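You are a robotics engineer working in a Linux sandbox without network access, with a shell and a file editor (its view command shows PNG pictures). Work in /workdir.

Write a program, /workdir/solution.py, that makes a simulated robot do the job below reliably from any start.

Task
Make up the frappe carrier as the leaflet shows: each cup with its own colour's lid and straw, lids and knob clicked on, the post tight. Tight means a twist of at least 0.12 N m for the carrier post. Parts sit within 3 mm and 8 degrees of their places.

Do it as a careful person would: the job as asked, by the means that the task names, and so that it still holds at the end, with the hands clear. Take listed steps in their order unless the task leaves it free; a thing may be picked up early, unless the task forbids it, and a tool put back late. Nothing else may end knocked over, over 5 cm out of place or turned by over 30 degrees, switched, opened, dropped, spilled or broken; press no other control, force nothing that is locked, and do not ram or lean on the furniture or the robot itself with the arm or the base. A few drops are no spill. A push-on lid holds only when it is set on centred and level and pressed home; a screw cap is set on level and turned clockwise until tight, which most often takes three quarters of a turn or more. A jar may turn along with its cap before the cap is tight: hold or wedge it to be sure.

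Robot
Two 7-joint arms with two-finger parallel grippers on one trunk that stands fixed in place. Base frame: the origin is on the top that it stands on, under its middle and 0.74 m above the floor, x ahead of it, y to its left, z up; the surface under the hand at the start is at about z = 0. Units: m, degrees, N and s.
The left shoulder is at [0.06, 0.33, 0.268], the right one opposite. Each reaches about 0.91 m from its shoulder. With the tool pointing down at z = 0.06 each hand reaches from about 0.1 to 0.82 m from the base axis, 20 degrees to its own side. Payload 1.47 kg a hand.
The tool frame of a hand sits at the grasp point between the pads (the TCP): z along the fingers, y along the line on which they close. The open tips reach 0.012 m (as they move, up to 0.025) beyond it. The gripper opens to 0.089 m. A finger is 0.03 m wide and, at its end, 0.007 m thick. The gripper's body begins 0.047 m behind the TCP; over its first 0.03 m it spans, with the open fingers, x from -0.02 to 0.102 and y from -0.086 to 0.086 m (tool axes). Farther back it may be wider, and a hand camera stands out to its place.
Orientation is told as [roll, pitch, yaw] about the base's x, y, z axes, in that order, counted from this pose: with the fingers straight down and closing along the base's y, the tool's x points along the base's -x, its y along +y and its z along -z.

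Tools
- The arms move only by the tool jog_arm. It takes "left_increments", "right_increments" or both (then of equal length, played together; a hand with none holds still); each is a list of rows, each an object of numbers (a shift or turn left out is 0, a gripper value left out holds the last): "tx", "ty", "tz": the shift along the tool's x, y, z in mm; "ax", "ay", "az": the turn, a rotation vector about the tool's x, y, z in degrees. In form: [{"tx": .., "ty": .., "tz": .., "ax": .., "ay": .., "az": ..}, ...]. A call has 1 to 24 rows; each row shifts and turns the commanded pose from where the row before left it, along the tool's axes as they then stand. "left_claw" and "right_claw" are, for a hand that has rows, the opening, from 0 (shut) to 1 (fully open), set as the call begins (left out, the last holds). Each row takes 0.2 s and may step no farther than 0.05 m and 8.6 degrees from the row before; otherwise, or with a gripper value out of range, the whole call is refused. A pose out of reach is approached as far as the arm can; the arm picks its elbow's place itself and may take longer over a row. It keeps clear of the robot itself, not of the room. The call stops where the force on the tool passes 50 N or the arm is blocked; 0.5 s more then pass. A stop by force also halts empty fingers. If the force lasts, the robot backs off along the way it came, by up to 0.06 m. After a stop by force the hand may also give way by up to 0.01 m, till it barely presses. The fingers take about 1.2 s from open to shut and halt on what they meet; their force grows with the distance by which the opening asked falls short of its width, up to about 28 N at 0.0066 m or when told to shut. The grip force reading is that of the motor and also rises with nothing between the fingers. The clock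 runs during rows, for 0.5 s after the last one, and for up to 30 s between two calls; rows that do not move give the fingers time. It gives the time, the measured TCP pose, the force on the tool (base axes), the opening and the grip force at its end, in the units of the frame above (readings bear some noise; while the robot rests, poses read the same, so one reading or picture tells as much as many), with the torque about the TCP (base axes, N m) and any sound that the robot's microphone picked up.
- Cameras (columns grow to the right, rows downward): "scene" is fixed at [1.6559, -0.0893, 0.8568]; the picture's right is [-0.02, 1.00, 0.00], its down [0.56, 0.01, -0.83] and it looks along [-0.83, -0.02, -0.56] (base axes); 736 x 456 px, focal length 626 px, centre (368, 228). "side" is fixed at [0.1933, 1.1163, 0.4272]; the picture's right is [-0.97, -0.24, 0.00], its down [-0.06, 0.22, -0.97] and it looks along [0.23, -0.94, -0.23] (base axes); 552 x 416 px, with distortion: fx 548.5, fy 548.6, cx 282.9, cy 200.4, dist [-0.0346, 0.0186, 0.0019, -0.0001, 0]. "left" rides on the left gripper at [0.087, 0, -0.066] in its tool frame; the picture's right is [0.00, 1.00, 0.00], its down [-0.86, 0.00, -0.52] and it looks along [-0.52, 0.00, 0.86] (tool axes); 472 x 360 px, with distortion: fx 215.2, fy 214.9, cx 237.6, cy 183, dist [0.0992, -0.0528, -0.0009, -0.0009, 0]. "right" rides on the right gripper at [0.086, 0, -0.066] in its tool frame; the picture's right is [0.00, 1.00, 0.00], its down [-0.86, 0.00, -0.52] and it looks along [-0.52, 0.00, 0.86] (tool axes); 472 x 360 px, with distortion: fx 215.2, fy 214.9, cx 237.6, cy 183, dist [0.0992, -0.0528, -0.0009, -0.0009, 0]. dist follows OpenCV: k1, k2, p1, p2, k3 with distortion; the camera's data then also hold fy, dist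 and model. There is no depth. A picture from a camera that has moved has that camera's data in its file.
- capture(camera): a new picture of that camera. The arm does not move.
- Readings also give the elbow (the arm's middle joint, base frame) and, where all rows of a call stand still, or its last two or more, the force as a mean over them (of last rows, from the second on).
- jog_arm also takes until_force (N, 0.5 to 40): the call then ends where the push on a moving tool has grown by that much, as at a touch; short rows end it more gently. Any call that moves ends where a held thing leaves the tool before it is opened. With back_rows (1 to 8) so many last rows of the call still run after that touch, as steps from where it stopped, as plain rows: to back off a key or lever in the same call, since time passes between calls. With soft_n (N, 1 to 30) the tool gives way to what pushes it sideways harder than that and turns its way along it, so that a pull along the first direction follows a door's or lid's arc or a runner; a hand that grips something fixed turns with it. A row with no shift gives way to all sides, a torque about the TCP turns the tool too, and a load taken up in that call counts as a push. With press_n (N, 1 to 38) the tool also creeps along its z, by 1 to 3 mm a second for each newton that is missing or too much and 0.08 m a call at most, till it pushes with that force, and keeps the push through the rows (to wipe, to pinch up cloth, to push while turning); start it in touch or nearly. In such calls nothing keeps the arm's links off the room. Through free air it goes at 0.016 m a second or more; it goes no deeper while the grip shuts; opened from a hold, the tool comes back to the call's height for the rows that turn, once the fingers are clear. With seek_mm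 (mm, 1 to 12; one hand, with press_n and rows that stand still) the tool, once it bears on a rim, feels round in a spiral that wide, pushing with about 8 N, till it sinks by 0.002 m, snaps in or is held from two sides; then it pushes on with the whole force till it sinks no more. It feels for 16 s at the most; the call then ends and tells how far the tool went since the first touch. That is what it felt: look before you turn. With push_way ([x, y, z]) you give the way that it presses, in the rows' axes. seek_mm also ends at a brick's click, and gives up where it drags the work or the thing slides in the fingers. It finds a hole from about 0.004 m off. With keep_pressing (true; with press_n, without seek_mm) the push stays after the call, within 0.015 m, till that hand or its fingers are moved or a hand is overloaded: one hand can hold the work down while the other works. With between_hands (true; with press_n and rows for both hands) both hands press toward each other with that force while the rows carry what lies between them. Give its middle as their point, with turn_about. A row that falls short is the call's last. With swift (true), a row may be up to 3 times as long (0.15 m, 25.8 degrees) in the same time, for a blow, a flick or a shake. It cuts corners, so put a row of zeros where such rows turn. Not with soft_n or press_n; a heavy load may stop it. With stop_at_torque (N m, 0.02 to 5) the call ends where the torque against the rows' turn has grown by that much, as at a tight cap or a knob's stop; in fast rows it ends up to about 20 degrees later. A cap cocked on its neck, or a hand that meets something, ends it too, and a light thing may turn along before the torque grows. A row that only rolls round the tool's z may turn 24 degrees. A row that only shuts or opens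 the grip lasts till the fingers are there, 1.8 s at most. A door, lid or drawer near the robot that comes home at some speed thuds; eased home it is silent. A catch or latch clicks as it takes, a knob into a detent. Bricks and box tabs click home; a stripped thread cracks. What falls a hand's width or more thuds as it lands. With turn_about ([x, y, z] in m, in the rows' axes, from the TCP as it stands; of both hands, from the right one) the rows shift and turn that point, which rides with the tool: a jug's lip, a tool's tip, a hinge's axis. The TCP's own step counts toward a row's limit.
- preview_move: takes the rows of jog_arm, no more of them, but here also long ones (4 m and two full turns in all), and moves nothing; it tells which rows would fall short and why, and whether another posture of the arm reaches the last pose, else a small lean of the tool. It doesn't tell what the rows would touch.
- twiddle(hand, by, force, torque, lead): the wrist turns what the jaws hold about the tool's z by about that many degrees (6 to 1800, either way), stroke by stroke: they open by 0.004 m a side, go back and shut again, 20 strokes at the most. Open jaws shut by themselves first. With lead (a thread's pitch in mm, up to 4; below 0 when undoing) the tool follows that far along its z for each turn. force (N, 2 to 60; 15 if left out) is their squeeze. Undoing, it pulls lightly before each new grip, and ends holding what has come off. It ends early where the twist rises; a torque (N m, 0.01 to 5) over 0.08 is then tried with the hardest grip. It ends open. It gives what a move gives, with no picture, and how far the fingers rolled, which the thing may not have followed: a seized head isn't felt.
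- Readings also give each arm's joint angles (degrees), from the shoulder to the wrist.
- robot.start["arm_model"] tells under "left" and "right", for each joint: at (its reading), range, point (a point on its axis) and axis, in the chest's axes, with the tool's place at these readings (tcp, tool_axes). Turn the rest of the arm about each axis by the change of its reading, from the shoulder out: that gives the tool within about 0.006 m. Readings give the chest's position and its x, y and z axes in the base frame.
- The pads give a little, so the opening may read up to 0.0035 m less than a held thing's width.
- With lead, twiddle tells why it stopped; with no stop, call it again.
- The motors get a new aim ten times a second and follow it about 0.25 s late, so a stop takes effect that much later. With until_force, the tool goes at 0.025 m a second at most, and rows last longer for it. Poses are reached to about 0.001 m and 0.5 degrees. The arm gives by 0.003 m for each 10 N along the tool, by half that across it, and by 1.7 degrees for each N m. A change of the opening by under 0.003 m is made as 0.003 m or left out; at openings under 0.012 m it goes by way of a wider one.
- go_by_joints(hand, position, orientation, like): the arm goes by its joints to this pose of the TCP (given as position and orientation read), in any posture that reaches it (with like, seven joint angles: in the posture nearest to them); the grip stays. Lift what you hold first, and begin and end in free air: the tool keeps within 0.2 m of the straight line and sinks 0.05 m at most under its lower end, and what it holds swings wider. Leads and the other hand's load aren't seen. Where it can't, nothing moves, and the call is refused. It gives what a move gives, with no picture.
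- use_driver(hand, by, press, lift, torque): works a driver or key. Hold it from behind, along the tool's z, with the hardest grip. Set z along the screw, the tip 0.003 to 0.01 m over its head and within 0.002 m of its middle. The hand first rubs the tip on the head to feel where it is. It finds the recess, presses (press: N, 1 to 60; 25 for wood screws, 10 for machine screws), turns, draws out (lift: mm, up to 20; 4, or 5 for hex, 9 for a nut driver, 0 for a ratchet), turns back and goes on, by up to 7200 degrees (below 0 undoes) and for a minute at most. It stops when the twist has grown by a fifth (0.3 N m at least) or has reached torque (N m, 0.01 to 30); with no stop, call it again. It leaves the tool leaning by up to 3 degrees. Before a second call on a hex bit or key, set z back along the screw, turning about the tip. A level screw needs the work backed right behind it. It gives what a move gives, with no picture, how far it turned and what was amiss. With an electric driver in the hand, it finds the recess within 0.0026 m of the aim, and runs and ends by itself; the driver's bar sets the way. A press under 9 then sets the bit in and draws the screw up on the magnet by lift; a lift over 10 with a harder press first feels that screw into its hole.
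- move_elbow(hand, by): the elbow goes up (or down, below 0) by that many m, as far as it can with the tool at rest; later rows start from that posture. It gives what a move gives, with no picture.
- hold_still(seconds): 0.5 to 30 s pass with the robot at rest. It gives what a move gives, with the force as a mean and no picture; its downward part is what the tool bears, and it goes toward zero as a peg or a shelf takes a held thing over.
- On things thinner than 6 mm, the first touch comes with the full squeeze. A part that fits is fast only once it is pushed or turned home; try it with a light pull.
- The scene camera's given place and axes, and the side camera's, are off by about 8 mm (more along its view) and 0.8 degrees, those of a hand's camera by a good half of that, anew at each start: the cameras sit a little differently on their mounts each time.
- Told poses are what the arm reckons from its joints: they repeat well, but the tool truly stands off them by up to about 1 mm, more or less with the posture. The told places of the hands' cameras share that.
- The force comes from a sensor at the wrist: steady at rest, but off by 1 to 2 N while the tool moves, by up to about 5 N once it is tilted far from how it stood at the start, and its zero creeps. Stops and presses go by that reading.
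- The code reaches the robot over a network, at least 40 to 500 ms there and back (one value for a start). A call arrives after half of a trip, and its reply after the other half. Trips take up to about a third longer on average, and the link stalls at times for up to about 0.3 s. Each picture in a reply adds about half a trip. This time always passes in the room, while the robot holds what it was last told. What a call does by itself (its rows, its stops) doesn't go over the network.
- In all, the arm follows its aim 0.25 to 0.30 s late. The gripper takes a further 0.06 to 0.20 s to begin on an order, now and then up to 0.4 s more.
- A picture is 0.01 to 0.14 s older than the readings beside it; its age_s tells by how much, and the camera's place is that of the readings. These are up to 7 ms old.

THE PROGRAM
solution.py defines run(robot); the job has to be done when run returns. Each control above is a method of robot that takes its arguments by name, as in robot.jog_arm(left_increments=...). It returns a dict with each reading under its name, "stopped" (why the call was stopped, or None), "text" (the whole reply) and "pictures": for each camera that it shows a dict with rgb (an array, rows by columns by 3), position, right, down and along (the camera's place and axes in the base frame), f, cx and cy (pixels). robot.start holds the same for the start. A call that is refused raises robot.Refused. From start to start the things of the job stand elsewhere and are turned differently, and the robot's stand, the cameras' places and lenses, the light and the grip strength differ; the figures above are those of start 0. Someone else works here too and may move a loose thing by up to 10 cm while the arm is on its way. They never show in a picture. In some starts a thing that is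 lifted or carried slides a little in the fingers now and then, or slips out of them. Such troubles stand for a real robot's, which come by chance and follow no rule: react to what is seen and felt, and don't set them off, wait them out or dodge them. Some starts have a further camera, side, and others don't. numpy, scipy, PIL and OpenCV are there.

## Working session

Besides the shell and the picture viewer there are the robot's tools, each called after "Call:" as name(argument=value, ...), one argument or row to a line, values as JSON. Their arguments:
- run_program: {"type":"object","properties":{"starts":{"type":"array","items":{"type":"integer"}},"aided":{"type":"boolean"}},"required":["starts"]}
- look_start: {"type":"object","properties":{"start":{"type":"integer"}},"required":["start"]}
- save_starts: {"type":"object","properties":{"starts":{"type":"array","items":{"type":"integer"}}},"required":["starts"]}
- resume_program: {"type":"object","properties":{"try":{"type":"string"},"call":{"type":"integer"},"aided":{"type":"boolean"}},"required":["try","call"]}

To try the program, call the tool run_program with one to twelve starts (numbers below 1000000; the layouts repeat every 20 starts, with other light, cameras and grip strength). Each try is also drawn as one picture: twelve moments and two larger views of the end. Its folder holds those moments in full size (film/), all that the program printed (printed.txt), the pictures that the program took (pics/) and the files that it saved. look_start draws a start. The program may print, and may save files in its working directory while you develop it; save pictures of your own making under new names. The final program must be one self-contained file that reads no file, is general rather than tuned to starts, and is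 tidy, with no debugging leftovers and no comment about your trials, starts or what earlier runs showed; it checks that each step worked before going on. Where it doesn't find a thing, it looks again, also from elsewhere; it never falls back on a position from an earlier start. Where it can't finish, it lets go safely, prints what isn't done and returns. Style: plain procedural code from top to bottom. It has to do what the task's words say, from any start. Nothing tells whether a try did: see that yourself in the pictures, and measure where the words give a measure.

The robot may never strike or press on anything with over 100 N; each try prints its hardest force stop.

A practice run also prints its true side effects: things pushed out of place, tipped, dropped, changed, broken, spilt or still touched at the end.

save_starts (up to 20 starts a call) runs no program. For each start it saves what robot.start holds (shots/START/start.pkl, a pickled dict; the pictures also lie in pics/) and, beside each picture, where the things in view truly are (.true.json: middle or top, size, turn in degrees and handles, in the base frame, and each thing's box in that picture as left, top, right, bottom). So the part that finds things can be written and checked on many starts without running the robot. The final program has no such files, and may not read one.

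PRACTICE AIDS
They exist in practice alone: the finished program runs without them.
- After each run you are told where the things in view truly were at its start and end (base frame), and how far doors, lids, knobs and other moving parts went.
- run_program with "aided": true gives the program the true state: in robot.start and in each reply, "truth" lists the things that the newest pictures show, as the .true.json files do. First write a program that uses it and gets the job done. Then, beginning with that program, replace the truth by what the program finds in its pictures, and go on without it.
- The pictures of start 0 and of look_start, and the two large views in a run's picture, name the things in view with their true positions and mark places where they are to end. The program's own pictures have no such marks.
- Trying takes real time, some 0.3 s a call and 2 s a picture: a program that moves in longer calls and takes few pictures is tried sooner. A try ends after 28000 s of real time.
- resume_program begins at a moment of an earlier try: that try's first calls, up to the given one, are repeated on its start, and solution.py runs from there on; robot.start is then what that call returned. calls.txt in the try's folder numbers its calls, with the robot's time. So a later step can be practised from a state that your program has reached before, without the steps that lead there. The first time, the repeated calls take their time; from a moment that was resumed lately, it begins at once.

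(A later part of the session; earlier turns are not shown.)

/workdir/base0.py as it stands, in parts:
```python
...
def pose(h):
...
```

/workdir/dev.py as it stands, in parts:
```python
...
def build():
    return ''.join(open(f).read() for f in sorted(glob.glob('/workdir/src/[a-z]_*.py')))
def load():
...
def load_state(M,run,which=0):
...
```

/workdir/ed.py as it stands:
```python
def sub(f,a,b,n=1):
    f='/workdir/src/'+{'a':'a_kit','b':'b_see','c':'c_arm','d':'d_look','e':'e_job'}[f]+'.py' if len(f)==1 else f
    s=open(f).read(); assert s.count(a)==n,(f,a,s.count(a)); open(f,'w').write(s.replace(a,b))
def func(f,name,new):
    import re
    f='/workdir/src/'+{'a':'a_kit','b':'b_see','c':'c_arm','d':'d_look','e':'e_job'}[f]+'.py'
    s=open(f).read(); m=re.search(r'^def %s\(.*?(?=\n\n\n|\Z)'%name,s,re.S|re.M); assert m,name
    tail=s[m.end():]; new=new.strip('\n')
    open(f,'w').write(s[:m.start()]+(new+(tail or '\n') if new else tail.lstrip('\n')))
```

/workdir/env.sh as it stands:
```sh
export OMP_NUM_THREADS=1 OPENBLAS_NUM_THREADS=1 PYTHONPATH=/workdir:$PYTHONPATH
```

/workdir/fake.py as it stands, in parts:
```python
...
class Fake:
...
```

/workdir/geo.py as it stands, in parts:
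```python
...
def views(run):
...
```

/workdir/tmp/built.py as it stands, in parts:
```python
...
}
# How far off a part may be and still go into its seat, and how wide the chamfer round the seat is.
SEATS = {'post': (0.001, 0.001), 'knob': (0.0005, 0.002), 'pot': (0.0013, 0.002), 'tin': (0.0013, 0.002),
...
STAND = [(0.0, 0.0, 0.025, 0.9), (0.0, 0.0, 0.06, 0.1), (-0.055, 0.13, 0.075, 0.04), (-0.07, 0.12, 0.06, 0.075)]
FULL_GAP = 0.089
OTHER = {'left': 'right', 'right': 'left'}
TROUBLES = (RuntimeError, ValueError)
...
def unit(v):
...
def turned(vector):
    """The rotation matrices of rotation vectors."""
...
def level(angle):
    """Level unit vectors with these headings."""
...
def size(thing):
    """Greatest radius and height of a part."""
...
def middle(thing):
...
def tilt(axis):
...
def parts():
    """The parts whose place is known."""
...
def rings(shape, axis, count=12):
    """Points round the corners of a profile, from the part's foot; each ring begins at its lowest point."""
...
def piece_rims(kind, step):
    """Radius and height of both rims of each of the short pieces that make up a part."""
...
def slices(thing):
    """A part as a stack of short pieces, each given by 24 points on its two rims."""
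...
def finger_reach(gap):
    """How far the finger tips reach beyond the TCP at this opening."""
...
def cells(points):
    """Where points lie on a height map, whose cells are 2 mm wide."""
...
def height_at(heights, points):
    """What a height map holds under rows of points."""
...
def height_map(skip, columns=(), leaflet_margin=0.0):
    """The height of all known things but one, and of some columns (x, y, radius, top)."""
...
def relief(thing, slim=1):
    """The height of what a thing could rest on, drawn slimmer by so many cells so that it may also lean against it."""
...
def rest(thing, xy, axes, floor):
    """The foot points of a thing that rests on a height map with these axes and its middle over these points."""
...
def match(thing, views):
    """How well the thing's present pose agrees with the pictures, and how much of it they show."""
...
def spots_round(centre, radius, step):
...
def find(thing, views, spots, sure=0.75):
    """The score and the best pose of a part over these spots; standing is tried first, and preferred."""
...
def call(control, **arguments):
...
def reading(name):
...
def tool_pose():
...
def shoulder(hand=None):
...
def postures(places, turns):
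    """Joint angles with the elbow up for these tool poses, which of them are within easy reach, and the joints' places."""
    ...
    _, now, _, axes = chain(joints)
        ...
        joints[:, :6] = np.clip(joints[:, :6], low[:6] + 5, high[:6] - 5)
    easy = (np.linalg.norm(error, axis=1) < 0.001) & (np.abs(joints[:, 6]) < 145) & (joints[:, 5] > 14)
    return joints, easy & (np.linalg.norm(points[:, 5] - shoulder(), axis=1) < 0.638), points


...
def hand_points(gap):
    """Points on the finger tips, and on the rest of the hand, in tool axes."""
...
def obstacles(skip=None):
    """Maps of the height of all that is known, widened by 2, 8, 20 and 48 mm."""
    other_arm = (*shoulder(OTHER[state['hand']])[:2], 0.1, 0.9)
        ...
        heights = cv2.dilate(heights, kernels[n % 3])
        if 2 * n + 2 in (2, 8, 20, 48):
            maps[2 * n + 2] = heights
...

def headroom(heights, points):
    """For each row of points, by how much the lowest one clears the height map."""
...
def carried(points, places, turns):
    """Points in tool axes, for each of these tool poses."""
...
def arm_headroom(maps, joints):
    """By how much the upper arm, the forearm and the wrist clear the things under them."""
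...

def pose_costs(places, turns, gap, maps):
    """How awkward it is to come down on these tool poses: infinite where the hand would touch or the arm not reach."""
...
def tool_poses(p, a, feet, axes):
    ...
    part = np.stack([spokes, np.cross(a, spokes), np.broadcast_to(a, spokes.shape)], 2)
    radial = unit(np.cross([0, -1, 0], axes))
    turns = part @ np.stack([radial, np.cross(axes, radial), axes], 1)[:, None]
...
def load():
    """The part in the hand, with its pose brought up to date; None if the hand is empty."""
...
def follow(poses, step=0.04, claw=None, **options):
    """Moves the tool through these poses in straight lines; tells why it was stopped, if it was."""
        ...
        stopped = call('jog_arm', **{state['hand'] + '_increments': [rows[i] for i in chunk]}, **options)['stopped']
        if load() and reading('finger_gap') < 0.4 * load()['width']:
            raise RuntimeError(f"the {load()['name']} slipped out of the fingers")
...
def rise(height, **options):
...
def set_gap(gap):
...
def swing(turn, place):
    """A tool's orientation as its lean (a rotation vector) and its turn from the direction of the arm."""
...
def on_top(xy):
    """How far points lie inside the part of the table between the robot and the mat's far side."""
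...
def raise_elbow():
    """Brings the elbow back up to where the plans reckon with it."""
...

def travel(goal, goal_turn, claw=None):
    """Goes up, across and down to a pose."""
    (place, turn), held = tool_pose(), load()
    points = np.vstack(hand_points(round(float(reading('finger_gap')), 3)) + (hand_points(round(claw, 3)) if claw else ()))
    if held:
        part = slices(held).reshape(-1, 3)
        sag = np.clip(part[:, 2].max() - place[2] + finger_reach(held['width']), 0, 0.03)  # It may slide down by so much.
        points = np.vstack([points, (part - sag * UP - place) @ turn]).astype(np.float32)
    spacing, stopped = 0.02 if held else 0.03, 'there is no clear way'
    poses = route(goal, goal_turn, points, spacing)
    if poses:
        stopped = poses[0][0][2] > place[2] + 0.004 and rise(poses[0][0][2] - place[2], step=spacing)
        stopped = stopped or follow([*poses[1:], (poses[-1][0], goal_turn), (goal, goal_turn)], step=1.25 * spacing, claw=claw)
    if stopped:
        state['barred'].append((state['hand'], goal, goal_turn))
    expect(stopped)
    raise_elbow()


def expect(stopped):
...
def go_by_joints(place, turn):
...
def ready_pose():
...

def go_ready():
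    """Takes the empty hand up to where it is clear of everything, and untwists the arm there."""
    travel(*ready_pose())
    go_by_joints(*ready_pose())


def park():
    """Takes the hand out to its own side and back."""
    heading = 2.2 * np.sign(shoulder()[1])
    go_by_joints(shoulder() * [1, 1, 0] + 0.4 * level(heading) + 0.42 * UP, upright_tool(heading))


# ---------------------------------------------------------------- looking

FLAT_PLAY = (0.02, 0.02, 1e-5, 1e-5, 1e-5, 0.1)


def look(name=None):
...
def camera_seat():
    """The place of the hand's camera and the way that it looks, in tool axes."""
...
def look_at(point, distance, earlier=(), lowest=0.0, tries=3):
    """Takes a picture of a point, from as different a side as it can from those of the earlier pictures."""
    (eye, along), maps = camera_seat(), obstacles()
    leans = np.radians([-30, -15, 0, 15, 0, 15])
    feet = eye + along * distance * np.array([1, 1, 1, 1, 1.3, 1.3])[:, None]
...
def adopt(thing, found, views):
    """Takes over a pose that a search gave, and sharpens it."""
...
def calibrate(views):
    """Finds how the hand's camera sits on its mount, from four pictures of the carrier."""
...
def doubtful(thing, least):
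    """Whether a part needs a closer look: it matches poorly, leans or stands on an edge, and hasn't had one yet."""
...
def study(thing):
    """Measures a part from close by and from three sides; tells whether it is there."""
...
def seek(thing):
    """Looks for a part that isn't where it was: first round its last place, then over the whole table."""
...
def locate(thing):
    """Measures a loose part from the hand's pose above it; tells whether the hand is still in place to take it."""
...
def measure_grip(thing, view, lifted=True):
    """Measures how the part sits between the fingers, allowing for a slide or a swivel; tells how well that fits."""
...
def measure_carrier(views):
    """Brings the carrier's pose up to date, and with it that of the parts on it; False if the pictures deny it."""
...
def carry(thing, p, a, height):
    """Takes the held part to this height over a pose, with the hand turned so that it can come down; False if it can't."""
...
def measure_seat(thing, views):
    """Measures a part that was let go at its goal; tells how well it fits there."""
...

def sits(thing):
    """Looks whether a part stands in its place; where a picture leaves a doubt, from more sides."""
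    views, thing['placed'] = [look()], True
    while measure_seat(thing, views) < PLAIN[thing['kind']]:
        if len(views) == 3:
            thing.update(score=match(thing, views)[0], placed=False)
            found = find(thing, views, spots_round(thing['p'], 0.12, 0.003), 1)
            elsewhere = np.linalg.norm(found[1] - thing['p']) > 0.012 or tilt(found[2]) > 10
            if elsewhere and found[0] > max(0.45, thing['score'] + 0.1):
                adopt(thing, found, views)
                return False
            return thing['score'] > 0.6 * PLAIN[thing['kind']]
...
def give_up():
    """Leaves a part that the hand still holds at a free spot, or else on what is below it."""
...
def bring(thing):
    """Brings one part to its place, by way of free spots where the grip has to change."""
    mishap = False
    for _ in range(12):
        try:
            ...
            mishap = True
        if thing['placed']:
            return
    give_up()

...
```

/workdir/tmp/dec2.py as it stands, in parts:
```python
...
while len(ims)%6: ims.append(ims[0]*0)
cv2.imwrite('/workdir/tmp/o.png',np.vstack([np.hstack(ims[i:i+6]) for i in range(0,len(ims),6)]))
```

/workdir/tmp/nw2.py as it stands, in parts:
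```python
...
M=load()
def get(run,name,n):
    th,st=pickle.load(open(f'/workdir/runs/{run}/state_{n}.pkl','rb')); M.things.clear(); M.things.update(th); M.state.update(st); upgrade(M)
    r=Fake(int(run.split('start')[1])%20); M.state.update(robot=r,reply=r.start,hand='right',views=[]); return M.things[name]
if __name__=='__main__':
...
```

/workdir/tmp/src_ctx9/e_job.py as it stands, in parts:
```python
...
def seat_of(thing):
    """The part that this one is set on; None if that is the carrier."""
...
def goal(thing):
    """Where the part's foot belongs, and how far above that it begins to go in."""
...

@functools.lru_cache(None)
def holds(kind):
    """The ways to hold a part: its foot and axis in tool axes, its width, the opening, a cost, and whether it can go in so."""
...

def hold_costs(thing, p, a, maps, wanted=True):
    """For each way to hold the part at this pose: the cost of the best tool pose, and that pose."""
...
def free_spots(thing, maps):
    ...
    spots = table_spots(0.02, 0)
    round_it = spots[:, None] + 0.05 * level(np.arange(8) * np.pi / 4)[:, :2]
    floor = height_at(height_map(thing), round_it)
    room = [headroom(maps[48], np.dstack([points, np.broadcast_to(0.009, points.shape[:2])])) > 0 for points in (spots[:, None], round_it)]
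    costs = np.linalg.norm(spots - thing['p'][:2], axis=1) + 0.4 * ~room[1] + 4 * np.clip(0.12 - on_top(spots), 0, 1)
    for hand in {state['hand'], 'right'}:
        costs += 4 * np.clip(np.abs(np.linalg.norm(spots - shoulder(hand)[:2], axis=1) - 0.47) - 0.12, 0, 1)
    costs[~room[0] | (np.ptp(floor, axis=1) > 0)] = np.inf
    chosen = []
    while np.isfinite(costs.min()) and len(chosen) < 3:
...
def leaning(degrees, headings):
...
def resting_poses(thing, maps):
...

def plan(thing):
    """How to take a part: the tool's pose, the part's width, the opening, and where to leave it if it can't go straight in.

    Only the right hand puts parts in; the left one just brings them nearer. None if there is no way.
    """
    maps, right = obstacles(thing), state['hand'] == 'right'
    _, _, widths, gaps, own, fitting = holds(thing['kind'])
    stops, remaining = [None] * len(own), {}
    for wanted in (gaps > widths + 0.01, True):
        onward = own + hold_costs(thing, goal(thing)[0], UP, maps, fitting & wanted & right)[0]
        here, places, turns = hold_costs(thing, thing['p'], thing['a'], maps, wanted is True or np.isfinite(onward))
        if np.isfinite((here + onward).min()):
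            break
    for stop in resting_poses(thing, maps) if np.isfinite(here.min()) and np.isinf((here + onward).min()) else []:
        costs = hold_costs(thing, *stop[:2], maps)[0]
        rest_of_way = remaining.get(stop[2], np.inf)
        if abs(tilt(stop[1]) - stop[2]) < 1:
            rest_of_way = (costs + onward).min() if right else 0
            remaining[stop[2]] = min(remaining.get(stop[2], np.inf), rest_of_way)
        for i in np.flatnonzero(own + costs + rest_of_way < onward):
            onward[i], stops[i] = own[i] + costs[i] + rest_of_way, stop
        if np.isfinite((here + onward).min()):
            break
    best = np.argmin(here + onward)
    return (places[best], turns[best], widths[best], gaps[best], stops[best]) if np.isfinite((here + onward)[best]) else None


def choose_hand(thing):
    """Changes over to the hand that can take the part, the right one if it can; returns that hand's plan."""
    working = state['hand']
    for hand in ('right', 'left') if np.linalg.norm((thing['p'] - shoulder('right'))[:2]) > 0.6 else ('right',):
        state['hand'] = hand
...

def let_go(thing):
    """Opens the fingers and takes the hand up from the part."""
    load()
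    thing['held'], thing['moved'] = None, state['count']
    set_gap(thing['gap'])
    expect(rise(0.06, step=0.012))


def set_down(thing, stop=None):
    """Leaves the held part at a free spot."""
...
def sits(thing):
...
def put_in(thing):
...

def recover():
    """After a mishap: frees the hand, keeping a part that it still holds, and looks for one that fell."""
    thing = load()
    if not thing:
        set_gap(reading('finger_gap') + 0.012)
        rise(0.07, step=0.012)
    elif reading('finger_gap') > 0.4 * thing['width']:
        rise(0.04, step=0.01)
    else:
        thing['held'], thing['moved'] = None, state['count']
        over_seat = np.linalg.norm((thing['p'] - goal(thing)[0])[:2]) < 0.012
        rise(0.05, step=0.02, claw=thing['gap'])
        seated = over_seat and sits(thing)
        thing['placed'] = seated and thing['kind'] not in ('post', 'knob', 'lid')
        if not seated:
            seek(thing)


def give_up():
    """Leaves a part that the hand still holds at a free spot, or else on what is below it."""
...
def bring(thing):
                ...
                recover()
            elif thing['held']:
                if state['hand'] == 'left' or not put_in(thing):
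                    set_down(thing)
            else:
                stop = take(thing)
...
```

```bash
cd /workdir && . ./env.sh && cat > tmp/ed1.py <<'E'
from ed import *
# --- arm
sub('c',"""    easy = (np.linalg.norm(error, axis=1) < 0.001) & (np.abs(joints[:, 6]) < 145) & (joints[:, 5] > 14)
    return joints, easy & (np.linalg.norm(points[:, 5] - shoulder(), axis=1) < 0.638), points""",
"""    easy = (np.linalg.norm(error, axis=1) < 0.001) & (np.linalg.norm(points[:, 5] - shoulder(), axis=1) < 0.638)
    easy &= (np.abs(joints[:, 4]) < 100) & (joints[:, 5] > 18) & (np.abs(joints[:, 6]) < 145)  # The wrist would flip over or stop.
    easy &= (joints[:, 1] > -70) & (np.linalg.norm((places - shoulder())[:, :2], axis=1) > 0.16)  # The arm would meet its own foot.
    return joints, easy, points""")
sub('c','widened by 2, 8, 20 and 48 mm','widened by 2, 4, 8, 20 and 48 mm')
sub('c','in (2, 8, 20, 48):','in (2, 4, 8, 20, 48):')
func('c','pose_costs','''
def sidestep(turns):
    """Where a hand stands 25 mm above its pose if it is to come down with no finger over the part."""
    y = turns[..., 1]
    return -0.025 * y * [1, 1, 0] * y[..., 2:] / np.maximum(1 - y[..., 2:] ** 2, 0.4)


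def pose_costs(places, turns, gap, maps):
    """How awkward it is to come down on these tool poses: infinite where the hand would touch or the arm not reach."""
    tips, body = hand_points(round(float(gap), 3))
    costs = (1 + turns[:, 2, 2]) * 1.5 + turns[:, 2, 1] ** 2
    costs[(turns[:, 2, 2] > 0.04) | (np.abs(turns[:, 2, 1]) > 0.75)] = np.inf
    for hand, place, turn, cost in state['barred']:
        near = (np.linalg.norm((places - place) * [1, 1, 0.4], axis=1) < 0.04) & (np.sum(turns * turn, (1, 2)) > 2.7)
        costs[near & (hand == state['hand'])] += cost
    for points, least, margin, wider in ((tips, -0.001, 2, 8), (body, 0.005, 8, 20)):
        left = np.flatnonzero(np.isfinite(costs))
        for chunk in np.array_split(left, len(left) // 300 + 1) if len(left) else []:
            world = carried(points, places[chunk], turns[chunk])
            costs[chunk] += np.where(headroom(maps[margin], world) < least, np.inf, 0.5 * (headroom(maps[wider], world) < least))
    rolled = np.flatnonzero(np.isfinite(costs) & (np.abs(turns[:, 2, 1]) > 0.15))
    if len(rolled):
        world = carried(body, places[rolled] + sidestep(turns[rolled]) + 0.025 * UP, turns[rolled])
        costs[rolled[headroom(maps[4], world) < 0]] = np.inf
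    left = np.flatnonzero(np.isfinite(costs))
    if len(left):
        joints, easy, points = postures(places[left], turns[left])
        easy &= (arm_headroom(maps, points) > 0) & (np.linalg.norm(points[:, 5] + 0.07 * UP - shoulder(), axis=1) < 0.642)
        strain = 0.3 * (joints[:, 6] / 145) ** 4 + 0.2 * (joints[:, 4] / 90) ** 2 + np.maximum(0, 35 - joints[:, 5]) / 60
        costs[left] += np.where(easy, strain, np.inf)
    return costs
''')
sub('c','radial = unit(np.cross([0, -1, 0], axes))','radial = unit(np.cross([1e-4, -1, 0], axes))')
sub('c',"""        if load() and reading('finger_gap') < 0.4 * load()['width']:""",
"""        if load() and (reading('finger_gap') < 0.4 * load()['width'] or 'left the tool' in str(stopped)):""")
func('c','route','''
def courses(ends, genes, share):
    """Level ways between two poses, and the tool's orientation on them.

    A row of genes tells how the way and the turn bend, and how far the tool's lean turns along with the tool.
    """
    mix = np.column_stack([1 - share, share])
    straight = mix @ [np.r_[place[:2], swing(turn, place)] for place, turn in ends]
    own_lean = mix @ [end[2:5] @ turned(end[5] * UP) for end in straight[[0, -1]]]
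    bent = straight[:, [0, 1, 5]] + np.sin(np.pi * np.outer(share, [1, 2, 3])) @ genes[:, :9].reshape(-1, 3, 3)
    spins = turned(bent[..., 2:] * UP)
    lean = straight[:, 2:5] + np.clip(genes[:, 9:, None], 0, 1) * ((spins @ own_lean[..., None])[..., 0] - straight[:, 2:5])
    return bent * [1, 1, 0], turned(lean) @ spins * [1, -1, -1]


def distances(paths, turns):
    """How far the hand has come on each of these ways, its turning included."""
    steps = np.linalg.norm(np.diff(paths, axis=1), axis=2) + 0.08 * np.linalg.norm(np.diff(turns, axis=1), axis=(2, 3))
    return np.pad(np.cumsum(steps, 1), ((0, 0), (1, 0)))


def lift(paths, turns, world, ends, heights):
    """Raises level ways over the things on them, but for what is too tall; a load comes down again between them."""
    needed = 0.012 - headroom(np.minimum(heights, 0.3), world).reshape(paths.shape[:2])
    needed[:, [0, -1]] = ends[0][0][2], ends[1][0][2]
    along = distances(paths, turns)
    if not load():
        needed = np.minimum(np.maximum.accumulate(needed, 1), np.maximum.accumulate(needed[:, ::-1], 1)[:, ::-1])
    paths[..., 2] = (needed[:, None] - 1.5 * np.maximum(0, np.abs(along[:, None] - along[..., None]) - 0.025)).max(2)


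def way_costs(ends, genes, points, maps):
    """For rows of genes: how long, high, tight and awkward their ways are, and how badly a load could fall on them."""
    paths, turns = courses(ends, genes, np.linspace(0, 1, 31))
    world, held = carried(points, paths.reshape(-1, 3), turns.reshape(-1, 3, 3)), load()
    lift(paths, turns, world, ends, maps[8 if held else 20])
    tight = headroom(maps[20], world).reshape(paths.shape[:2]) + paths[..., 2] < 0
    risk = 0.25 + 0.6 * tight + 0.5 * paths[..., 2]
    if held:
        axes = turns @ held['held'][1]
        centres = paths + turns @ held['held'][0] + axes * size(held)[1] / 2
        lowest = centres[..., 2] - np.abs(axes[..., 2]) * size(held)[1] / 2
        topples = np.clip((lowest - 0.045) / 0.05 + np.maximum(0, tilt(axes) - 4) / 15, 0, 1) if held['kind'] != 'straw' else 0.5 + 2 * lowest
        edge = np.clip(1 - on_top(centres) / 0.15, 0, 3) + np.clip(3 - 12 * np.linalg.norm((centres - shoulder())[..., :2], axis=2), 0, 1)
        risk += 0.5 * edge + 0.5 * (height_at(maps[20], centres) > 0.012) + topples * (1 + 2 * edge + (height_at(maps[48], centres) > 0.012))
    along = distances(paths, turns)
    costs = np.sum(np.diff(along) * (risk[:, 1:] + risk[:, :-1]) / 2, 1)
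    costs += np.sum((paths[:, [0, -1], 2] - [ends[0][0][2], ends[1][0][2]]) * risk[:, [0, -1]], 1)
    _, easy, joints = postures(paths[:, 1::4].reshape(-1, 3), turns[:, 1::4].reshape(-1, 3, 3))
    costs += 5 * (~easy | (arm_headroom(maps, joints) < 0)).reshape(len(paths), -1).mean(1)
    return costs + 100 * (height_at(maps[2], world).reshape(len(paths), 31, -1)[:, 1:].max((1, 2)) > 0.5)


def route(goal, goal_turn, points, spacing):
    """Poses on the best way to a goal that can be found for the hand with these points; None if there is none."""
    ends, maps = (tool_pose(), (goal, goal_turn)), obstacles()
    scale = np.r_[np.outer([1, 0.5, 0.3], [0.07, 0.07, 0.4]).ravel(), 0.5]
    genes = np.zeros((26, 10))
    genes[2:, :2] = np.vstack([width * level(np.arange(8) * np.pi / 4)[:, :2] for width in (0.05, 0.11, 0.2)])
    genes[1:, 9] = bool(load())
    for spread in (1, 1, 0.7, 0.5, 0.3, 0.2, 0) if load() else (1, 0.6, 0):
        costs = way_costs(ends, genes, points[::3], maps)
        genes = genes[np.argsort(costs)[:4]]
        if costs.min() < (0.06 if load() else 0.5):
            break
        genes = np.vstack([genes, np.repeat(genes, 9, 0) + spread * scale * random.normal(size=(36, 10)) * (random.random((36, 10)) < 0.6)])
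    share = np.linspace(0, 1, 200)
    along = distances(*courses(ends, genes[:1], share))[0] + 1e-4 * share
    paths, turns = courses(ends, genes[:1], np.interp(np.linspace(0, along[-1], 3 * int(along[-1] / spacing) + 4), along, share))
    lift(paths, turns, carried(points, paths[0], turns[0]), ends, maps[8 if load() else 20])
    return list(zip(paths[0, ::3], turns[0, ::3])) if costs.min() < 100 else None
''')
func('c','travel','''
def travel(goal, goal_turn, claw=None):
    """Goes up, across and down to a pose."""
    (place, turn), held = tool_pose(), load()
    points = np.vstack(hand_points(round(float(reading('finger_gap')), 3)) + (hand_points(round(claw, 3)) if claw else ()))
    if held:  # It may slide down, and swivel a little.
        part = slices(held).reshape(-1, 3)
        sag = np.clip(part[:, 2].max() - place[2] + finger_reach(held['width']), 0, 0.03)
        points = np.vstack([points, *((part - sag * UP - place) @ turn @ turned([[0, -0.06, 0], [0, 0.06, 0]]))]).astype(np.float32)
    spacing, stopped = 0.024 if held else 0.036, 'there is no clear way'
    poses = route(goal, goal_turn, points, spacing)
    if poses:
        stopped = poses[0][0][2] > place[2] + 0.004 and rise(poses[0][0][2] - place[2], step=spacing)
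        stopped = stopped or follow([*poses[1:], poses[-1], (goal, goal_turn)], step=1.25 * spacing, claw=claw)
    if stopped:
        state['barred'].append((state['hand'], goal, goal_turn, np.inf))
    expect(stopped)
    raise_elbow()
''')
func('c','go_ready','''
def go_ready():
    """Takes the empty hand up to where it is clear of everything, and untwists the arm there."""
    try:
        travel(*ready_pose())
    except RuntimeError:
        if reading('position')[2] < 0.3:
            raise
    go_by_joints(*ready_pose())


def untwist():
    """Brings the empty arm back to its usual posture if it has drifted into another one."""
    if abs(reading('joint angles')[2]) > 85 or reading('joint angles')[5] < 0:
        go_ready()
''')
E
python3 tmp/ed1.py && grep -n "barred" src/*.py
```

```text
src/c_arm.py:120:    for hand, place, turn, cost in state['barred']:
src/c_arm.py:303:        state['barred'].append((state['hand'], goal, goal_turn, np.inf))
src/e_job.py:428:    state.update(robot=robot, reply=robot.start, count=0, views=[], barred=[], fixtures=list(STAND), clicked=False,
```

```bash
cd /workdir && . ./env.sh && cat > tmp/ed2.py <<'E'
from ed import *
s=open('src/e_job.py').read()
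a=s.index("@functools.lru_cache(None)\ndef holds"); b=s.index("def hold_costs")
s=s[:a]+'''def proper_holds(kind):
    """Holds square across a part: its foot and axis in tool axes, its width, a cost, and whether it can go in so."""
    leans = [sign * lean for lean in (0, 10, 20, 30, 45, 60, 75, 90, 110, 120, 135, 150, 165, 180) for sign in (1, -1)][1:-1]
    for (rank, (height, width, depth)), lean in itertools.product(enumerate(GRIPS[kind]), leans):
        axis = -np.array([np.sin(np.radians(lean)), 0, np.cos(np.radians(lean))])
        fitting = rank < 2 and abs(lean) <= LEANS[kind]
        for aside in (0, 0.008, -0.008) if rank < 2 or abs(lean) > 90 else (0,):
            cost = abs(lean) / 100 * fitting + 0.25 * rank + 0.3 * (aside != 0) + 3 * (kind == 'post' and (lean, aside) != (0, 0))
            yield [aside, 0, finger_reach(width) - depth] - height * axis, axis, width, cost, fitting


def makeshift_holds(kind):
    """The same for shallow holds, holds askew and holds from end to end, which only get a part out of a tight spot."""
    slants = [(skew, lean) for skew in (0, 20, -20) for lean in range(0, 360, 20)]
    slants += [(skew, lean) for skew in (70, -70) for lean in range(0, 360, 90)] + [(90, 0), (-90, 0)]
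    for (skew, lean), aside, depth in itertools.product(np.radians(slants), (0, 0.008, -0.008), (0.006, 0.002)):
        axis = np.array([np.cos(skew) * np.sin(lean), np.sin(skew), np.cos(skew) * np.cos(lean)])
        foot = [aside, 0, -depth] - axis * SHAPES[kind][-1, 1] / 2
        points = (foot + rings(piece_rims(kind, 0.004), axis, 24)).reshape(-1, 3)
        sides = np.percentile(points[(np.abs(points[:, 0]) < 0.015) & (points[:, 2] < 0.001), 1], [0, 100])
        width = np.ceil(np.ptp(sides) / 0.002) * 0.002
        if width < FULL_GAP - 0.007:
            yield foot + [0, -sides.mean(), finger_reach(width)], axis, width, MAKESHIFT + abs(np.sin(2 * skew)) + 30 * abs(aside) - 200 * (depth - 0.006), False


@functools.lru_cache(None)
def holds(kind):
    """All holds that leave room for the part in the hand: foot, axis, width, opening, cost and whether it can go in so."""
    ways, (radii, heights) = [], SHAPES[kind][1:-1].T
    for foot, axis, width, cost, fitting in itertools.chain(proper_holds(kind), makeshift_holds(kind)):
        points = np.vstack(hand_points(round(width, 3))) - foot
        along = points @ axis
        room = np.linalg.norm(points - along[:, None] * axis, axis=1) - np.interp(along, heights + 0.001 * (heights < 0.001) - 0.0005, radii, -1, -1)
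        if room.min() > -0.0015:
            ways += [(foot, axis, width, min(width + 0.014, FULL_GAP), cost, fitting), (foot, axis, width, width + 0.007, cost + 1, fitting)]
    return [np.array(column) for column in zip(*ways)]


'''+s[b:]
open('src/e_job.py','w').write(s)
sub('e',"np.interp(along, heights + 0.001 * (heights < 0.001) - 0.0005, radii, -1, -1)","np.interp(along - 0.001 * (cost < MAKESHIFT), heights, radii, -1, -1)")
sub('a',"FULL_GAP = 0.089\n","MAKESHIFT = 6  # Holds that cost this much or more are makeshift ones.\nFULL_GAP = 0.089\n")
sub('e',"""    round_it = spots[:, None] + 0.05 * level(np.arange(8) * np.pi / 4)[:, :2]
    floor = height_at(height_map(thing), round_it)
    room = [headroom(maps[48], np.dstack([points, np.broadcast_to(0.009, points.shape[:2])])) > 0 for points in (spots[:, None], round_it)]
    costs = np.linalg.norm(spots - thing['p'][:2], axis=1) + 0.4 * ~room[1] + 4 * np.clip(0.12 - on_top(spots), 0, 1)
    for hand in {state['hand'], 'right'}:
        costs += 4 * np.clip(np.abs(np.linalg.norm(spots - shoulder(hand)[:2], axis=1) - 0.47) - 0.12, 0, 1)
    costs[~room[0] | (np.ptp(floor, axis=1) > 0)] = np.inf
""","""    near, far = (spots[:, None] + radius * level(np.arange(12) * np.pi / 6)[:, :2] for radius in (0.05, 0.09))
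    floor, crowded = height_map(thing), maps[48] > 0.009
    costs = np.linalg.norm(spots - thing['p'][:2], axis=1) + 4 * np.clip(0.12 - on_top(spots), 0, 1)
    costs += 0.4 * (height_at(maps[48], near).max(1) > 0.009) + 0.4 * np.mean(height_at(maps[48], far) > 0.009, 1)
    costs += 0.3 * (np.ptp(height_at(floor, far), axis=1) > 0) * (size(thing)[1] > 0.09)
    for hand in {state['hand'], 'right'}:
        costs += 4 * np.clip(np.abs(np.linalg.norm(spots - shoulder(hand)[:2], axis=1) - 0.47) - 0.12, 0, 1)
    costs[(height_at(maps[48], spots[None])[0] > 0.009) | (np.ptp(height_at(floor, near), axis=1) > 0)] = np.inf
""")
sub('e',"floor, crowded = height_map(thing), maps[48] > 0.009","floor = height_map(thing)")
func('e','plan','''
def plan(thing):
    """How to take a part: the tool's pose, the part's width, the opening, and where to leave it if it can't go straight in.

    Only the right hand puts parts in; the left one just brings them nearer. None if there is no way.
    """
    maps, right = obstacles(thing), state['hand'] == 'right'
    _, _, widths, gaps, own, fitting = holds(thing['kind'])
    for wanted in (fitting & (gaps > widths + 0.01), own < MAKESHIFT):
        onward = own + hold_costs(thing, goal(thing)[0], UP, maps, fitting & wanted & right)[0]
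        here, places, turns = hold_costs(thing, thing['p'], thing['a'], maps, wanted)
        if np.isfinite((here + onward).min()):
            break
    if np.isinf(here.min()):
        here, places, turns = hold_costs(thing, thing['p'], thing['a'], {**maps, 8: maps[4]})
    stops, known, remaining = [None] * len(own), {}, {}
    indirect = np.isfinite(here.min()) and np.isinf((here + onward).min())
    for n, stop in 3 * list(enumerate(resting_poses(thing, maps))) if indirect else []:  # Each round allows for one more stop.
        if n not in known:
            known[n] = hold_costs(thing, *stop[:2], maps, (own < MAKESHIFT) | np.isfinite(here))[0]
        rest_of_way = remaining.get(stop[2], np.inf)
        if abs(tilt(stop[1]) - stop[2]) < 1:
            rest_of_way = (known[n] + onward).min() if right else 0
            remaining[stop[2]] = min(remaining.get(stop[2], np.inf), rest_of_way)
        for i in np.flatnonzero(own + known[n] + rest_of_way < onward):
            onward[i], stops[i] = own[i] + known[n][i] + rest_of_way, stop
        if np.isfinite((here + onward).min()):
            break
    best = np.argmin(here + onward)
    return (places[best], turns[best], widths[best], gaps[best], stops[best]) if np.isfinite((here + onward)[best]) else None
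''')
E
python3 tmp/ed2.py && cat > tmp/nw5.py <<'E'
__import__('sys').path.insert(0,'/workdir/tmp')
from nw2 import *
def chain(t):
    o=''
    for k in range(6):
        for M.state['hand'] in ('right','left'):
            w=M.plan(t)
            if w: break
        if not w: return o+' FAIL'
        p,R,wd,gap,stop=w; a=t['a']@R; h=((p+R[:,2]*0.017-t['p'])@t['a'])
        o+=f" {'L'*(M.state['hand']=='left')}t{M.tilt(-R[:,2]):.0f}/{np.degrees(np.arctan2(-a[0],-a[2])):.0f}s{np.degrees(np.arcsin(a[1])):.0f}@{h*1000:.0f}w{wd*1000:.0f}{'n'*int(gap<wd+.01)}"
        if not stop: return o
        t['p'],t['a']=stop[:2]; ax=M.leaning(stop[2],np.arctan2(stop[1][1],stop[1][0]))
        t['p'],t['a']=M.rest(t,M.middle(t)[None,:2],ax[None],M.relief(t))[0],ax; o+=f" >{M.tilt(stop[1]):.0f}{t['p'][:2].round(2)}"
    return o+' LOOP'
if __name__=='__main__':
  for k in M.SHAPES: t0=time.time(); h=M.holds(k); print(k,(h[4]<6).sum(),(h[4]>=6).sum(),((h[4]>=6)&(np.abs(h[1][:,1])>0.9)).sum(),len(set(h[3].round(4))),'%.1f'%(time.time()-t0))
  for i,(run,name,n) in enumerate(pickle.load(open('tmp/nw.pkl','rb'))):
    if sys.argv[1:] and str(i) not in sys.argv[1:]: continue
    t=get(run,name,n); M.state['barred']=[]; t0=time.time(); print(i,run[9:],name,chain(t),'%.0fs'%(time.time()-t0),flush=True)
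E
python3 tmp/nw5.py
```

```text
post 380 522 0 18 0.5
knob 354 768 120 10 0.4
pot 500 756 108 15 0.5
tin 478 768 120 21 0.4
cup 420 624 0 22 0.4
lid 148 672 64 16 0.3
straw 612 600 0 22 0.4
0 12 post  FAIL 3s
1 12 milk pot 4  t31/-129snan@14w28 >83[0.35 0.19] t27/-60s0@27w35 >0[0.34 0.19] t0/-0s0@25w35 14s
2 12 sugar tin  t0/157s90@34w68 >89[ 0.18 -0.04] t46/45s0@55w39 9s
3 17 milk pot 2  t14/110s-0@4w30 >83[ 0.29 -0.23] t40/45s0@22w35 >22[ 0.28 -0.23] t0/-0s0@25w35 66s
4 18 milk pot 3  t20/0s-70@14w36 >83[0.23 0.23] t38/45s0@27w35 11s
5 19 milk pot 4  Lt20/20s0@25w35 >0[ 0.17 -0.13] t10/10s0@25w35 6s
6 19 green lid  t60/120s-0@4w60 >58[ 0.55 -0.35] t0/-0s0@19w25 15s
7 28 post  Lt20/110s-0@135w20 >90[ 0.15 -0.23] t15/-75s-0@128w20 >90[ 0.08 -0.16] t30/-60s0@122w20 25s
8 28 milk pot 3  t17/75s-0@26w35 >83[ 0.13 -0.08] t23/-60s-0@33w35 >0[0.24 0.17] t0/-0s0@25w35 13s
9 28 coffee tin  t32/80s0@35w38 >89[0.33 0.14] t44/45s0@56w39 10s
10 28 yellow cup  t29/100s20@51w64 >88[ 0.71 -0.28] t13/75s0@98w55 >0[ 0.66 -0.29] t0/-0s0@85w55 15s
11 30 milk pot 3  Lt39/-60s0@27w35 >83[0.27 0.22] t23/-60s-0@19w35 >0[0.17 0.21] t20/20s0@22w35 13s
12 31 milk pot 2  Lt18/90s70@16w36 >83[ 0.29 -0.24] t17/-75s-0@26w35 >83[ 0.37 -0.32] t54/30s-0@24w35 17s
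13 31 milk pot 3  t7/139s90@14w28 >83[ 0.29 -0.24] t27/-60s-0@27w35 >83[ 0.37 -0.32] t54/30s-0@24w35 17s/workdir/tmp/nw5.py:11: RuntimeWarning: invalid value encountered in arcsin
  o+=f" {'L'*(M.state['hand']=='left')}t{M.tilt(-R[:,2]):.0f}/{np.degrees(np.arctan2(-a[0],-a[2])):.0f}s{np.degrees(np.arcsin(a[1])):.0f}@{h*1000:.0f}w{wd*1000:.0f}{'n'*int(gap<wd+.01)}"
```

```bash
cd /workdir && . ./env.sh && cat > tmp/ed3.py <<'E'
from ed import *
func('e','choose_hand','''
def plan_with(hand, thing):
    working, state['hand'] = state['hand'], hand
    way = plan(thing)
    state['hand'] = working
    return way


def change_to(hand):
    """Parks the working hand and brings in the other one."""
    if hand != state['hand']:
        go_ready()
        park()
        state['hand'] = hand
        go_by_joints(*ready_pose())
    if not state['mount'][hand].any():
        calibrate([])


def in_the_way(thing):
    """A loose part that can be moved and that keeps the right hand from this one or from its place; None if there is none."""
    def distance(other):
        return min(np.linalg.norm((middle(other) - point)[:2]) for point in (middle(thing), goal(thing)[0]))

    loose = [other for other in parts() if other is not thing and not other['placed'] and (other['kind'] != 'straw' or tilt(other['a']) > 10)]
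    for other in sorted(loose, key=distance)[:3]:
        p, other['p'] = other['p'], None
        helps = seat_of(thing) is not other and plan_with('right', thing)
        other['p'] = p
        if helps and plan_with('right', other):
            return other
    return None


def choose_hand(thing):
    """Changes over to a hand that can take the part, the right one if it can, and returns its plan; None if neither can."""
    for hand in ('right', 'left'):
        way = plan_with(hand, thing)
        if way:
            change_to(hand)
            return way
    return None


def hover(thing):
    """Brings the open hand over a part that it has in sight; returns where to grip it, and where to set it down first."""
    for _ in range(6):
        if thing['p'] is None or doubtful(thing, 0.5) and not study(thing):
            seek(thing)
        way = choose_hand(thing)
        if not way:
            other = in_the_way(thing)
            if not other:
                seek(thing)
                raise RuntimeError(f"there is no way to take the {thing['name']}")
            set_down(other, take(other))
            continue
        place, turn, thing['width'], thing['gap'], stop = way
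        untwist()
        travel(place + sidestep(turn) + 0.06 * UP, turn, thing['gap'])
        before = thing['p'], thing['a']
        if locate(thing):
            twist = turned(np.cross(before[1], thing['a']))
            return thing['p'] + twist @ (place - before[0]), twist @ turn, stop
    raise RuntimeError(f"the {thing['name']} can't be made out")
''')
func('e','take','''
def grip(thing, place, turn):
    """Comes down on a part and shuts the fingers; tells what went wrong, if anything did."""
    follow([(place + sidestep(turn) + 0.055 * UP, turn)])
    follow([(place + share * (sidestep(turn) + 0.025 * UP), turn) for share in (1, 0.48)], step=0.005, until_force=5)
    if reading('position')[2] < place[2] + 0.016:
        follow([(place, turn)], step=0.003, until_force=5)
    if reading('position')[2] > place[2] + 0.003:
        return f"the fingers met something on their way to the {thing['name']}"
    set_gap(0)
    if not 0.5 * thing['width'] < reading('finger_gap') + 0.001 < thing['width'] + 0.005:
        return f"the fingers did not close on the {thing['name']}"
    planned, now = (np.array([thing['p'] - p, thing['a']]) @ axes for p, axes in ((place, turn), tool_pose()))
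    foot, axis = np.where([0, 1, 0], planned, now)  # The fingers centre it.
    thing['held'] = foot, unit(axis)
    if measure_grip(thing, look(), lifted=False) < 0.3:
        thing['held'] = None
        return f"what the fingers held doesn't look like the {thing['name']}"
    return None


def take(thing):
    """Grips a part and lifts it off; returns where it has to be set down first, if anywhere."""
    place, turn, stop = hover(thing)
    thing.update(moved=state['count'], placed=False, faint=False)
    trouble = grip(thing, place, turn)
    if trouble:
        thing.update(score=0, moved=state['count'])
        state['barred'].append((state['hand'], place, turn, 0.7))
        let_go(thing)
        raise RuntimeError(trouble)
    if thing['kind'] in ('post', 'straw') and tilt(thing['a']) < 20:
        expect(rise(0.04, step=0.008))
    return stop
''')
func('e','let_go','''
def let_go(thing):
    """Opens the fingers and takes the hand up from the part."""
    load()
    thing['held'], thing['moved'] = None, state['count']
    set_gap(thing['gap'])
    place, turn = tool_pose()
    expect(follow([(place + sidestep(turn) + height * UP, turn) for height in (0.025, 0.06)], step=0.0125))
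''')
func('e','recover','''
def recover():
    """After a mishap: frees the hand, keeping a part that it still holds, and looks for one that fell."""
    thing = load()
    call('hold_still', seconds=1)
    if not thing:
        set_gap(reading('finger_gap') + 0.012)
        rise(np.clip(0.25 - reading('position')[2], 0.01, 0.07), step=0.012)
    elif reading('finger_gap') > 0.4 * thing['width']:
        rise(0.04, step=0.01)
    else:
        thing['held'], thing['moved'] = None, state['count']
        over_seat = np.linalg.norm((thing['p'] - goal(thing)[0])[:2]) < 0.012
        rise(0.05, step=0.02, claw=thing['gap'])
        seated = over_seat and sits(thing)
        thing['placed'] = seated and thing['kind'] not in ('post', 'knob', 'lid')
        if not seated:
            seek(thing)
''')
sub('e',"""            elif thing['held']:
                if state['hand'] == 'left' or not put_in(thing):
                    set_down(thing)
""","""            elif load():
                if load() is not thing or state['hand'] == 'left' or not put_in(thing):
                    set_down(load())
""")
sub('d',"""    (eye, along), maps = camera_seat(), obstacles()
""","""    untwist()
    (eye, along), maps = camera_seat(), obstacles()
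""")
E
python3 tmp/ed3.py && grep -n "seat_of\|goal(" src/e_job.py | head -40
```

```text
5:def seat_of(thing):
11:def goal(thing):
13:    kind, below = thing['kind'], seat_of(thing)
119:        onward = own + hold_costs(thing, goal(thing)[0], UP, maps, fitting & wanted & right)[0]
163:        return min(np.linalg.norm((middle(other) - point)[:2]) for point in (middle(thing), goal(thing)[0]))
168:        helps = seat_of(thing) is not other and plan_with('right', thing)
292:        p, depth = goal(thing)
301:        if seat_of(thing):
302:            fit(seat_of(thing), [view], (0.0015, 0.0015, 1e-4, 1e-4, 1e-4, 1e-4))
303:        if held > 0.3 and np.linalg.norm(goal(thing)[0] - p) + np.linalg.norm(thing['p'] - expected) < 0.005 and tilt(thing['a']) < 4:
313:    (p, depth), (play, chamfer), side = goal(thing), SEATS[thing['kind']], tool_pose()[1][:, 1]
380:    p = goal(thing)[0]
414:        expect(rise(goal(thing)[1] + 0.01, step=0.008))
440:        over_seat = np.linalg.norm((thing['p'] - goal(thing)[0])[:2]) < 0.012
```

```bash
cd /workdir && . ./env.sh && cat > tmp/ed4.py <<'E'
from ed import *
sub('e',"""    Only the right hand puts parts in; the left one just brings them nearer. None if there is no way.
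    \"\"\"
    maps, right = obstacles(thing), state['hand'] == 'right'
""","""    Only the right hand puts a part in, and only the one that is due; else it is just moved. None if there is no way.
    \"\"\"
    maps, final = obstacles(thing), state['hand'] == 'right' and thing is state['due']
""")
sub('e',"onward = own + hold_costs(thing, goal(thing)[0], UP, maps, fitting & wanted & right)[0]","onward = own + (hold_costs(thing, goal(thing)[0], UP, maps, fitting & wanted)[0] if final else np.inf)")
sub('e',"(known[n] + onward).min() if right else 0","(known[n] + onward).min() if final else 0")
sub('e',"helps = seat_of(thing) is not other and plan_with('right', thing)","helps = plan_with('right', thing)")
sub('e',"""    loose = [other for other in parts() if other is not thing and not other['placed'] and (other['kind'] != 'straw' or tilt(other['a']) > 10)]
    for other in sorted(loose, key=distance)[:3]:
""","""    loose = [other for other in parts() if other is not thing and other is not seat_of(thing) and not other['placed']]
    for other in sorted((other for other in loose if other['kind'] != 'straw' or tilt(other['a']) > 10), key=distance)[:3]:
""")
sub('e',"other = in_the_way(thing)\n","other = thing is state['due'] and in_the_way(thing)\n")
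sub('e',"over_seat = np.linalg.norm(","over_seat = thing is state['due'] and np.linalg.norm(")
sub('e',"thing['placed'] = seated and thing['kind'] not in ('post', 'knob', 'lid')","thing['placed'] = seated and thing['kind'] not in FASTENED")
sub('a',"# How far off a part may be and still","FASTENED = ('post', 'knob', 'lid')\n# How far off a part may be and still")
sub('e',"""    mishap = False
    for _ in range(12):""","""    state['due'], mishap = thing, False
    for _ in range(14):""")
sub('e',"""        if thing['placed']:
            return
    give_up()""","""        if thing['placed'] or seat_of(thing) and not seat_of(thing)['placed']:
            break
    give_up()""")
func('d','review','''
def has_moved(thing, views, radius, least):
    """Searches round a part, and follows it if it plainly lies otherwise than was thought."""
    score = match(thing, views)[0]
    found = find(thing, views, spots_round(middle(thing), radius, 0.003), len(views) > 1)
    otherwise = np.linalg.norm(found[1] - thing['p']) > 0.012 or found[2] @ thing['a'] < 0.98
    if otherwise and found[0] > max(least, score + 0.1):
        thing['moved'], thing['placed'] = views[0]['number'] - 1, False
        adopt(thing, found, views)
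        return True
    return False


def review(views, target=None):
    """Follows other parts that these pictures show to have moved; one picture serves only for loose, standing ones."""
    several = len(views) > 1
    if several:
        measure_carrier(views)
    for thing in parts():
        near = any(np.linalg.norm(middle(thing) - view['eye']) < 0.45 for view in views)
        if near and thing is not target and (not thing['placed'] or several and thing['kind'] not in FASTENED):
            score, sight = match(thing, views)
            if sight > 0.7 and score < 0.22:
                if not has_moved(thing, views, 0.13, 0.58) and several and sight > 1.5 and score < 0.12:
                    thing.update(score=0, moved=state['count'], placed=False)
            elif sight > 1.2 and score < 0.75 * PLAIN[thing['kind']] and thing['placed']:
                has_moved(thing, views, 0.015, 0.5)
''')
func('e','sits','''
def sits(thing):
    """Looks whether a part stands in its place; where a picture leaves a doubt, from more sides."""
    views, thing['placed'] = [look()], True
    while measure_seat(thing, views) < PLAIN[thing['kind']]:
        if len(views) == 3:
            thing.update(score=match(thing, views)[0], placed=False)
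            return not has_moved(thing, views, 0.12, 0.45) and thing['score'] > 0.6 * PLAIN[thing['kind']]
        views.append(look_at(middle(thing), 0.22, views))
    return True
''')
E
python3 tmp/ed4.py && sed -i "s/M.state.update(robot=r,reply=r.start,hand='right',views=\[\]); return M.things\[name\]/M.state.update(robot=r,reply=r.start,hand='right',views=[],due=M.things[name]); M.state['barred']=[(*b[:3],np.inf) for b in M.state['barred']]; return M.things[name]/" tmp/nw2.py && cat > tmp/rt.py <<'E'
# routes for whole jobs from post-survey states: old vs new
from fake import *
import copy,types
def build(d):
    src=''.join(open(f).read() for f in sorted(glob.glob(d+'/[a-z]_*.py'))); M=types.ModuleType('m'); exec(compile(src,d,'exec'),M.__dict__); return M
M=build(sys.argv[1]); from scipy.spatial.transform import Rotation
def put(place,turn,gap):
    M.state['reply']={'right_position':place,'right_orientation':Rotation.from_matrix(turn*[-1,1,-1]).as_euler('xyz',degrees=True),'right_finger_gap':gap}
rec=[]
def follow(poses,**k): rec.extend(poses)
M.follow=follow; M.raise_elbow=lambda:None
import collections; S=collections.defaultdict(list); ims=[]
for run in sys.argv[2:]:
    load_state(M,run); r=Fake(int(run.split('start')[1])%20); M.state.update(robot=r,reply=r.start,hand='right',count=0,views=[],barred=[])
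    o=run[9:]
    for kind in M.SHAPES:
        for t in [t for t in M.things.values() if t['kind']==kind]:
            M.state['due']=t
            w=M.plan(t) if t['p'] is not None else None
            if w and w[4] is None:
                p,R,t['width'],t['gap'],_=w; t['held']=((t['p']-p)@R,t['a']@R); put(p+(0.04*M.UP if kind in('post','straw') else 0),R,t['width']); M.load(); rec.clear(); t0=time.time()
                g,depth=M.goal(t); ok=M.carry(t,g,M.UP,depth+{'lid': 0.035, 'knob': 0.035, 'straw': 0.085}.get(kind, 0.014)); dt=time.time()-t0
                P=np.array([M.state['reply']['right_position']]+[x[0] for x in rec[:-1]]); T=np.array([R]+[x[1] for x in rec[:-1]]); F=P+T@t['held'][0]; A=T@t['held'][1]
                ds=np.linalg.norm(np.diff(P,axis=0),axis=1)+0.08*np.linalg.norm(np.diff(T,axis=0),axis=(1,2)); mid=lambda x:(x[1:]+x[:-1])/2
                easy=M.postures(P,T)[1]; e=M.on_top(F)
                S[kind].append((ds.sum(),(ds*mid(F[:,2])).sum()/ds.sum(),F[:,2].max(),(ds*mid(F[:,2]>0.065)).sum()/ds.sum(),(ds*mid(M.tilt(A)>12)).sum()/ds.sum(),(ds*mid(e<0.08)).sum()/ds.sum(),(~easy).mean(),dt))
                if len(sys.argv)==3:
                    H=M.height_map(t,M.state['fixtures']); im=cv2.cvtColor((np.sqrt(np.clip(H,0,.25)/.25)*255).astype(np.uint8),cv2.COLOR_GRAY2BGR)
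                    for f,tt,pp in zip(F,T,P):
                        c=tuple(M.cells(f).astype(int).tolist()); k=min(1,f[2]/0.15); cv2.circle(im,c,3,(0,int(255*(1-k)),int(255*k)),-1); cv2.line(im,tuple(M.cells(pp).astype(int).tolist()),tuple(M.cells(pp+tt@[0.03,0,0]).astype(int).tolist()),(255,128,0))
                    im=im[260:700,160:560].copy(); cv2.putText(im,t['name'],(5,15),0,.5,(0,255,255)); ims.append(im)
            else: o+=f" {t['name']}:{'none' if not w else 'stop'}"
            t['held']=None; t['p'],t['a'],t['placed']=M.goal(t)[0],M.UP,True
    print(o,flush=True)
print('len meanz maxz high tilted edge noik cpu')
for k,v in S.items(): print(k,len(v),np.mean(v,0).round(3))
if ims:
    while len(ims)%5: ims.append(ims[0]*0)
    cv2.imwrite('tmp/o.png',np.vstack([np.hstack(ims[i:i+5]) for i in range(0,len(ims),5)]))
E
(python3 tmp/rt.py tmp/src_ctx9 014_start14 014_start16 014_start17 014_start29 > tmp/a.txt 2>&1 &  python3 tmp/rt.py src 014_start14 014_start16 014_start17 014_start29 > tmp/b.txt 2>&1; wait); cat tmp/a.txt tmp/b.txt
```

```text
14 green lid:stop
16 green lid:stop
17
29 green lid:stop
len meanz maxz high tilted edge noik cpu
post 4 [0.378 0.07  0.078 0.33  0.    0.    0.    0.384]
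knob 4 [0.651 0.107 0.249 0.259 0.    0.    0.    0.429]
pot 16 [0.553 0.073 0.113 0.296 0.036 0.093 0.    0.464]
tin 8 [0.493 0.094 0.146 0.347 0.    0.    0.    0.399]
cup 16 [0.706 0.096 0.16  0.319 0.072 0.024 0.    0.507]
lid 13 [0.722 0.083 0.185 0.289 0.019 0.074 0.    0.531]
straw 16 [0.668 0.111 0.242 0.459 0.    0.    0.    0.447]
14 green lid:stop
16 green lid:stop
17
29 green lid:stop
len meanz maxz high tilted edge noik cpu
post 4 [0.317 0.064 0.077 0.305 0.    0.    0.    2.01 ]
knob 4 [0.586 0.1   0.249 0.242 0.    0.    0.    1.818]
pot 16 [0.518 0.043 0.077 0.085 0.009 0.208 0.    1.859]
tin 8 [0.368 0.05  0.071 0.116 0.    0.138 0.    1.881]
cup 16 [0.646 0.065 0.102 0.189 0.    0.082 0.002 1.865]
lid 13 [0.705 0.067 0.176 0.188 0.    0.121 0.    1.769]
straw 16 [0.611 0.106 0.242 0.361 0.    0.    0.    1.959]
```

```bash
cd /workdir && . ./env.sh && python3 tmp/rt.py src 014_start16 | tail -8
```

```text
len meanz maxz high tilted edge noik cpu
post 1 [0.377 0.061 0.078 0.192 0.    0.    0.    1.82 ]
knob 1 [0.786 0.083 0.25  0.175 0.    0.    0.    1.824]
pot 4 [0.754 0.038 0.076 0.06  0.    0.203 0.    1.703]
tin 2 [0.365 0.051 0.072 0.126 0.    0.131 0.    1.597]
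cup 4 [0.553 0.06  0.094 0.175 0.    0.074 0.    1.765]
lid 3 [0.852 0.059 0.176 0.15  0.    0.091 0.    1.77 ]
straw 4 [0.638 0.104 0.243 0.357 0.    0.    0.    1.82 ]
```

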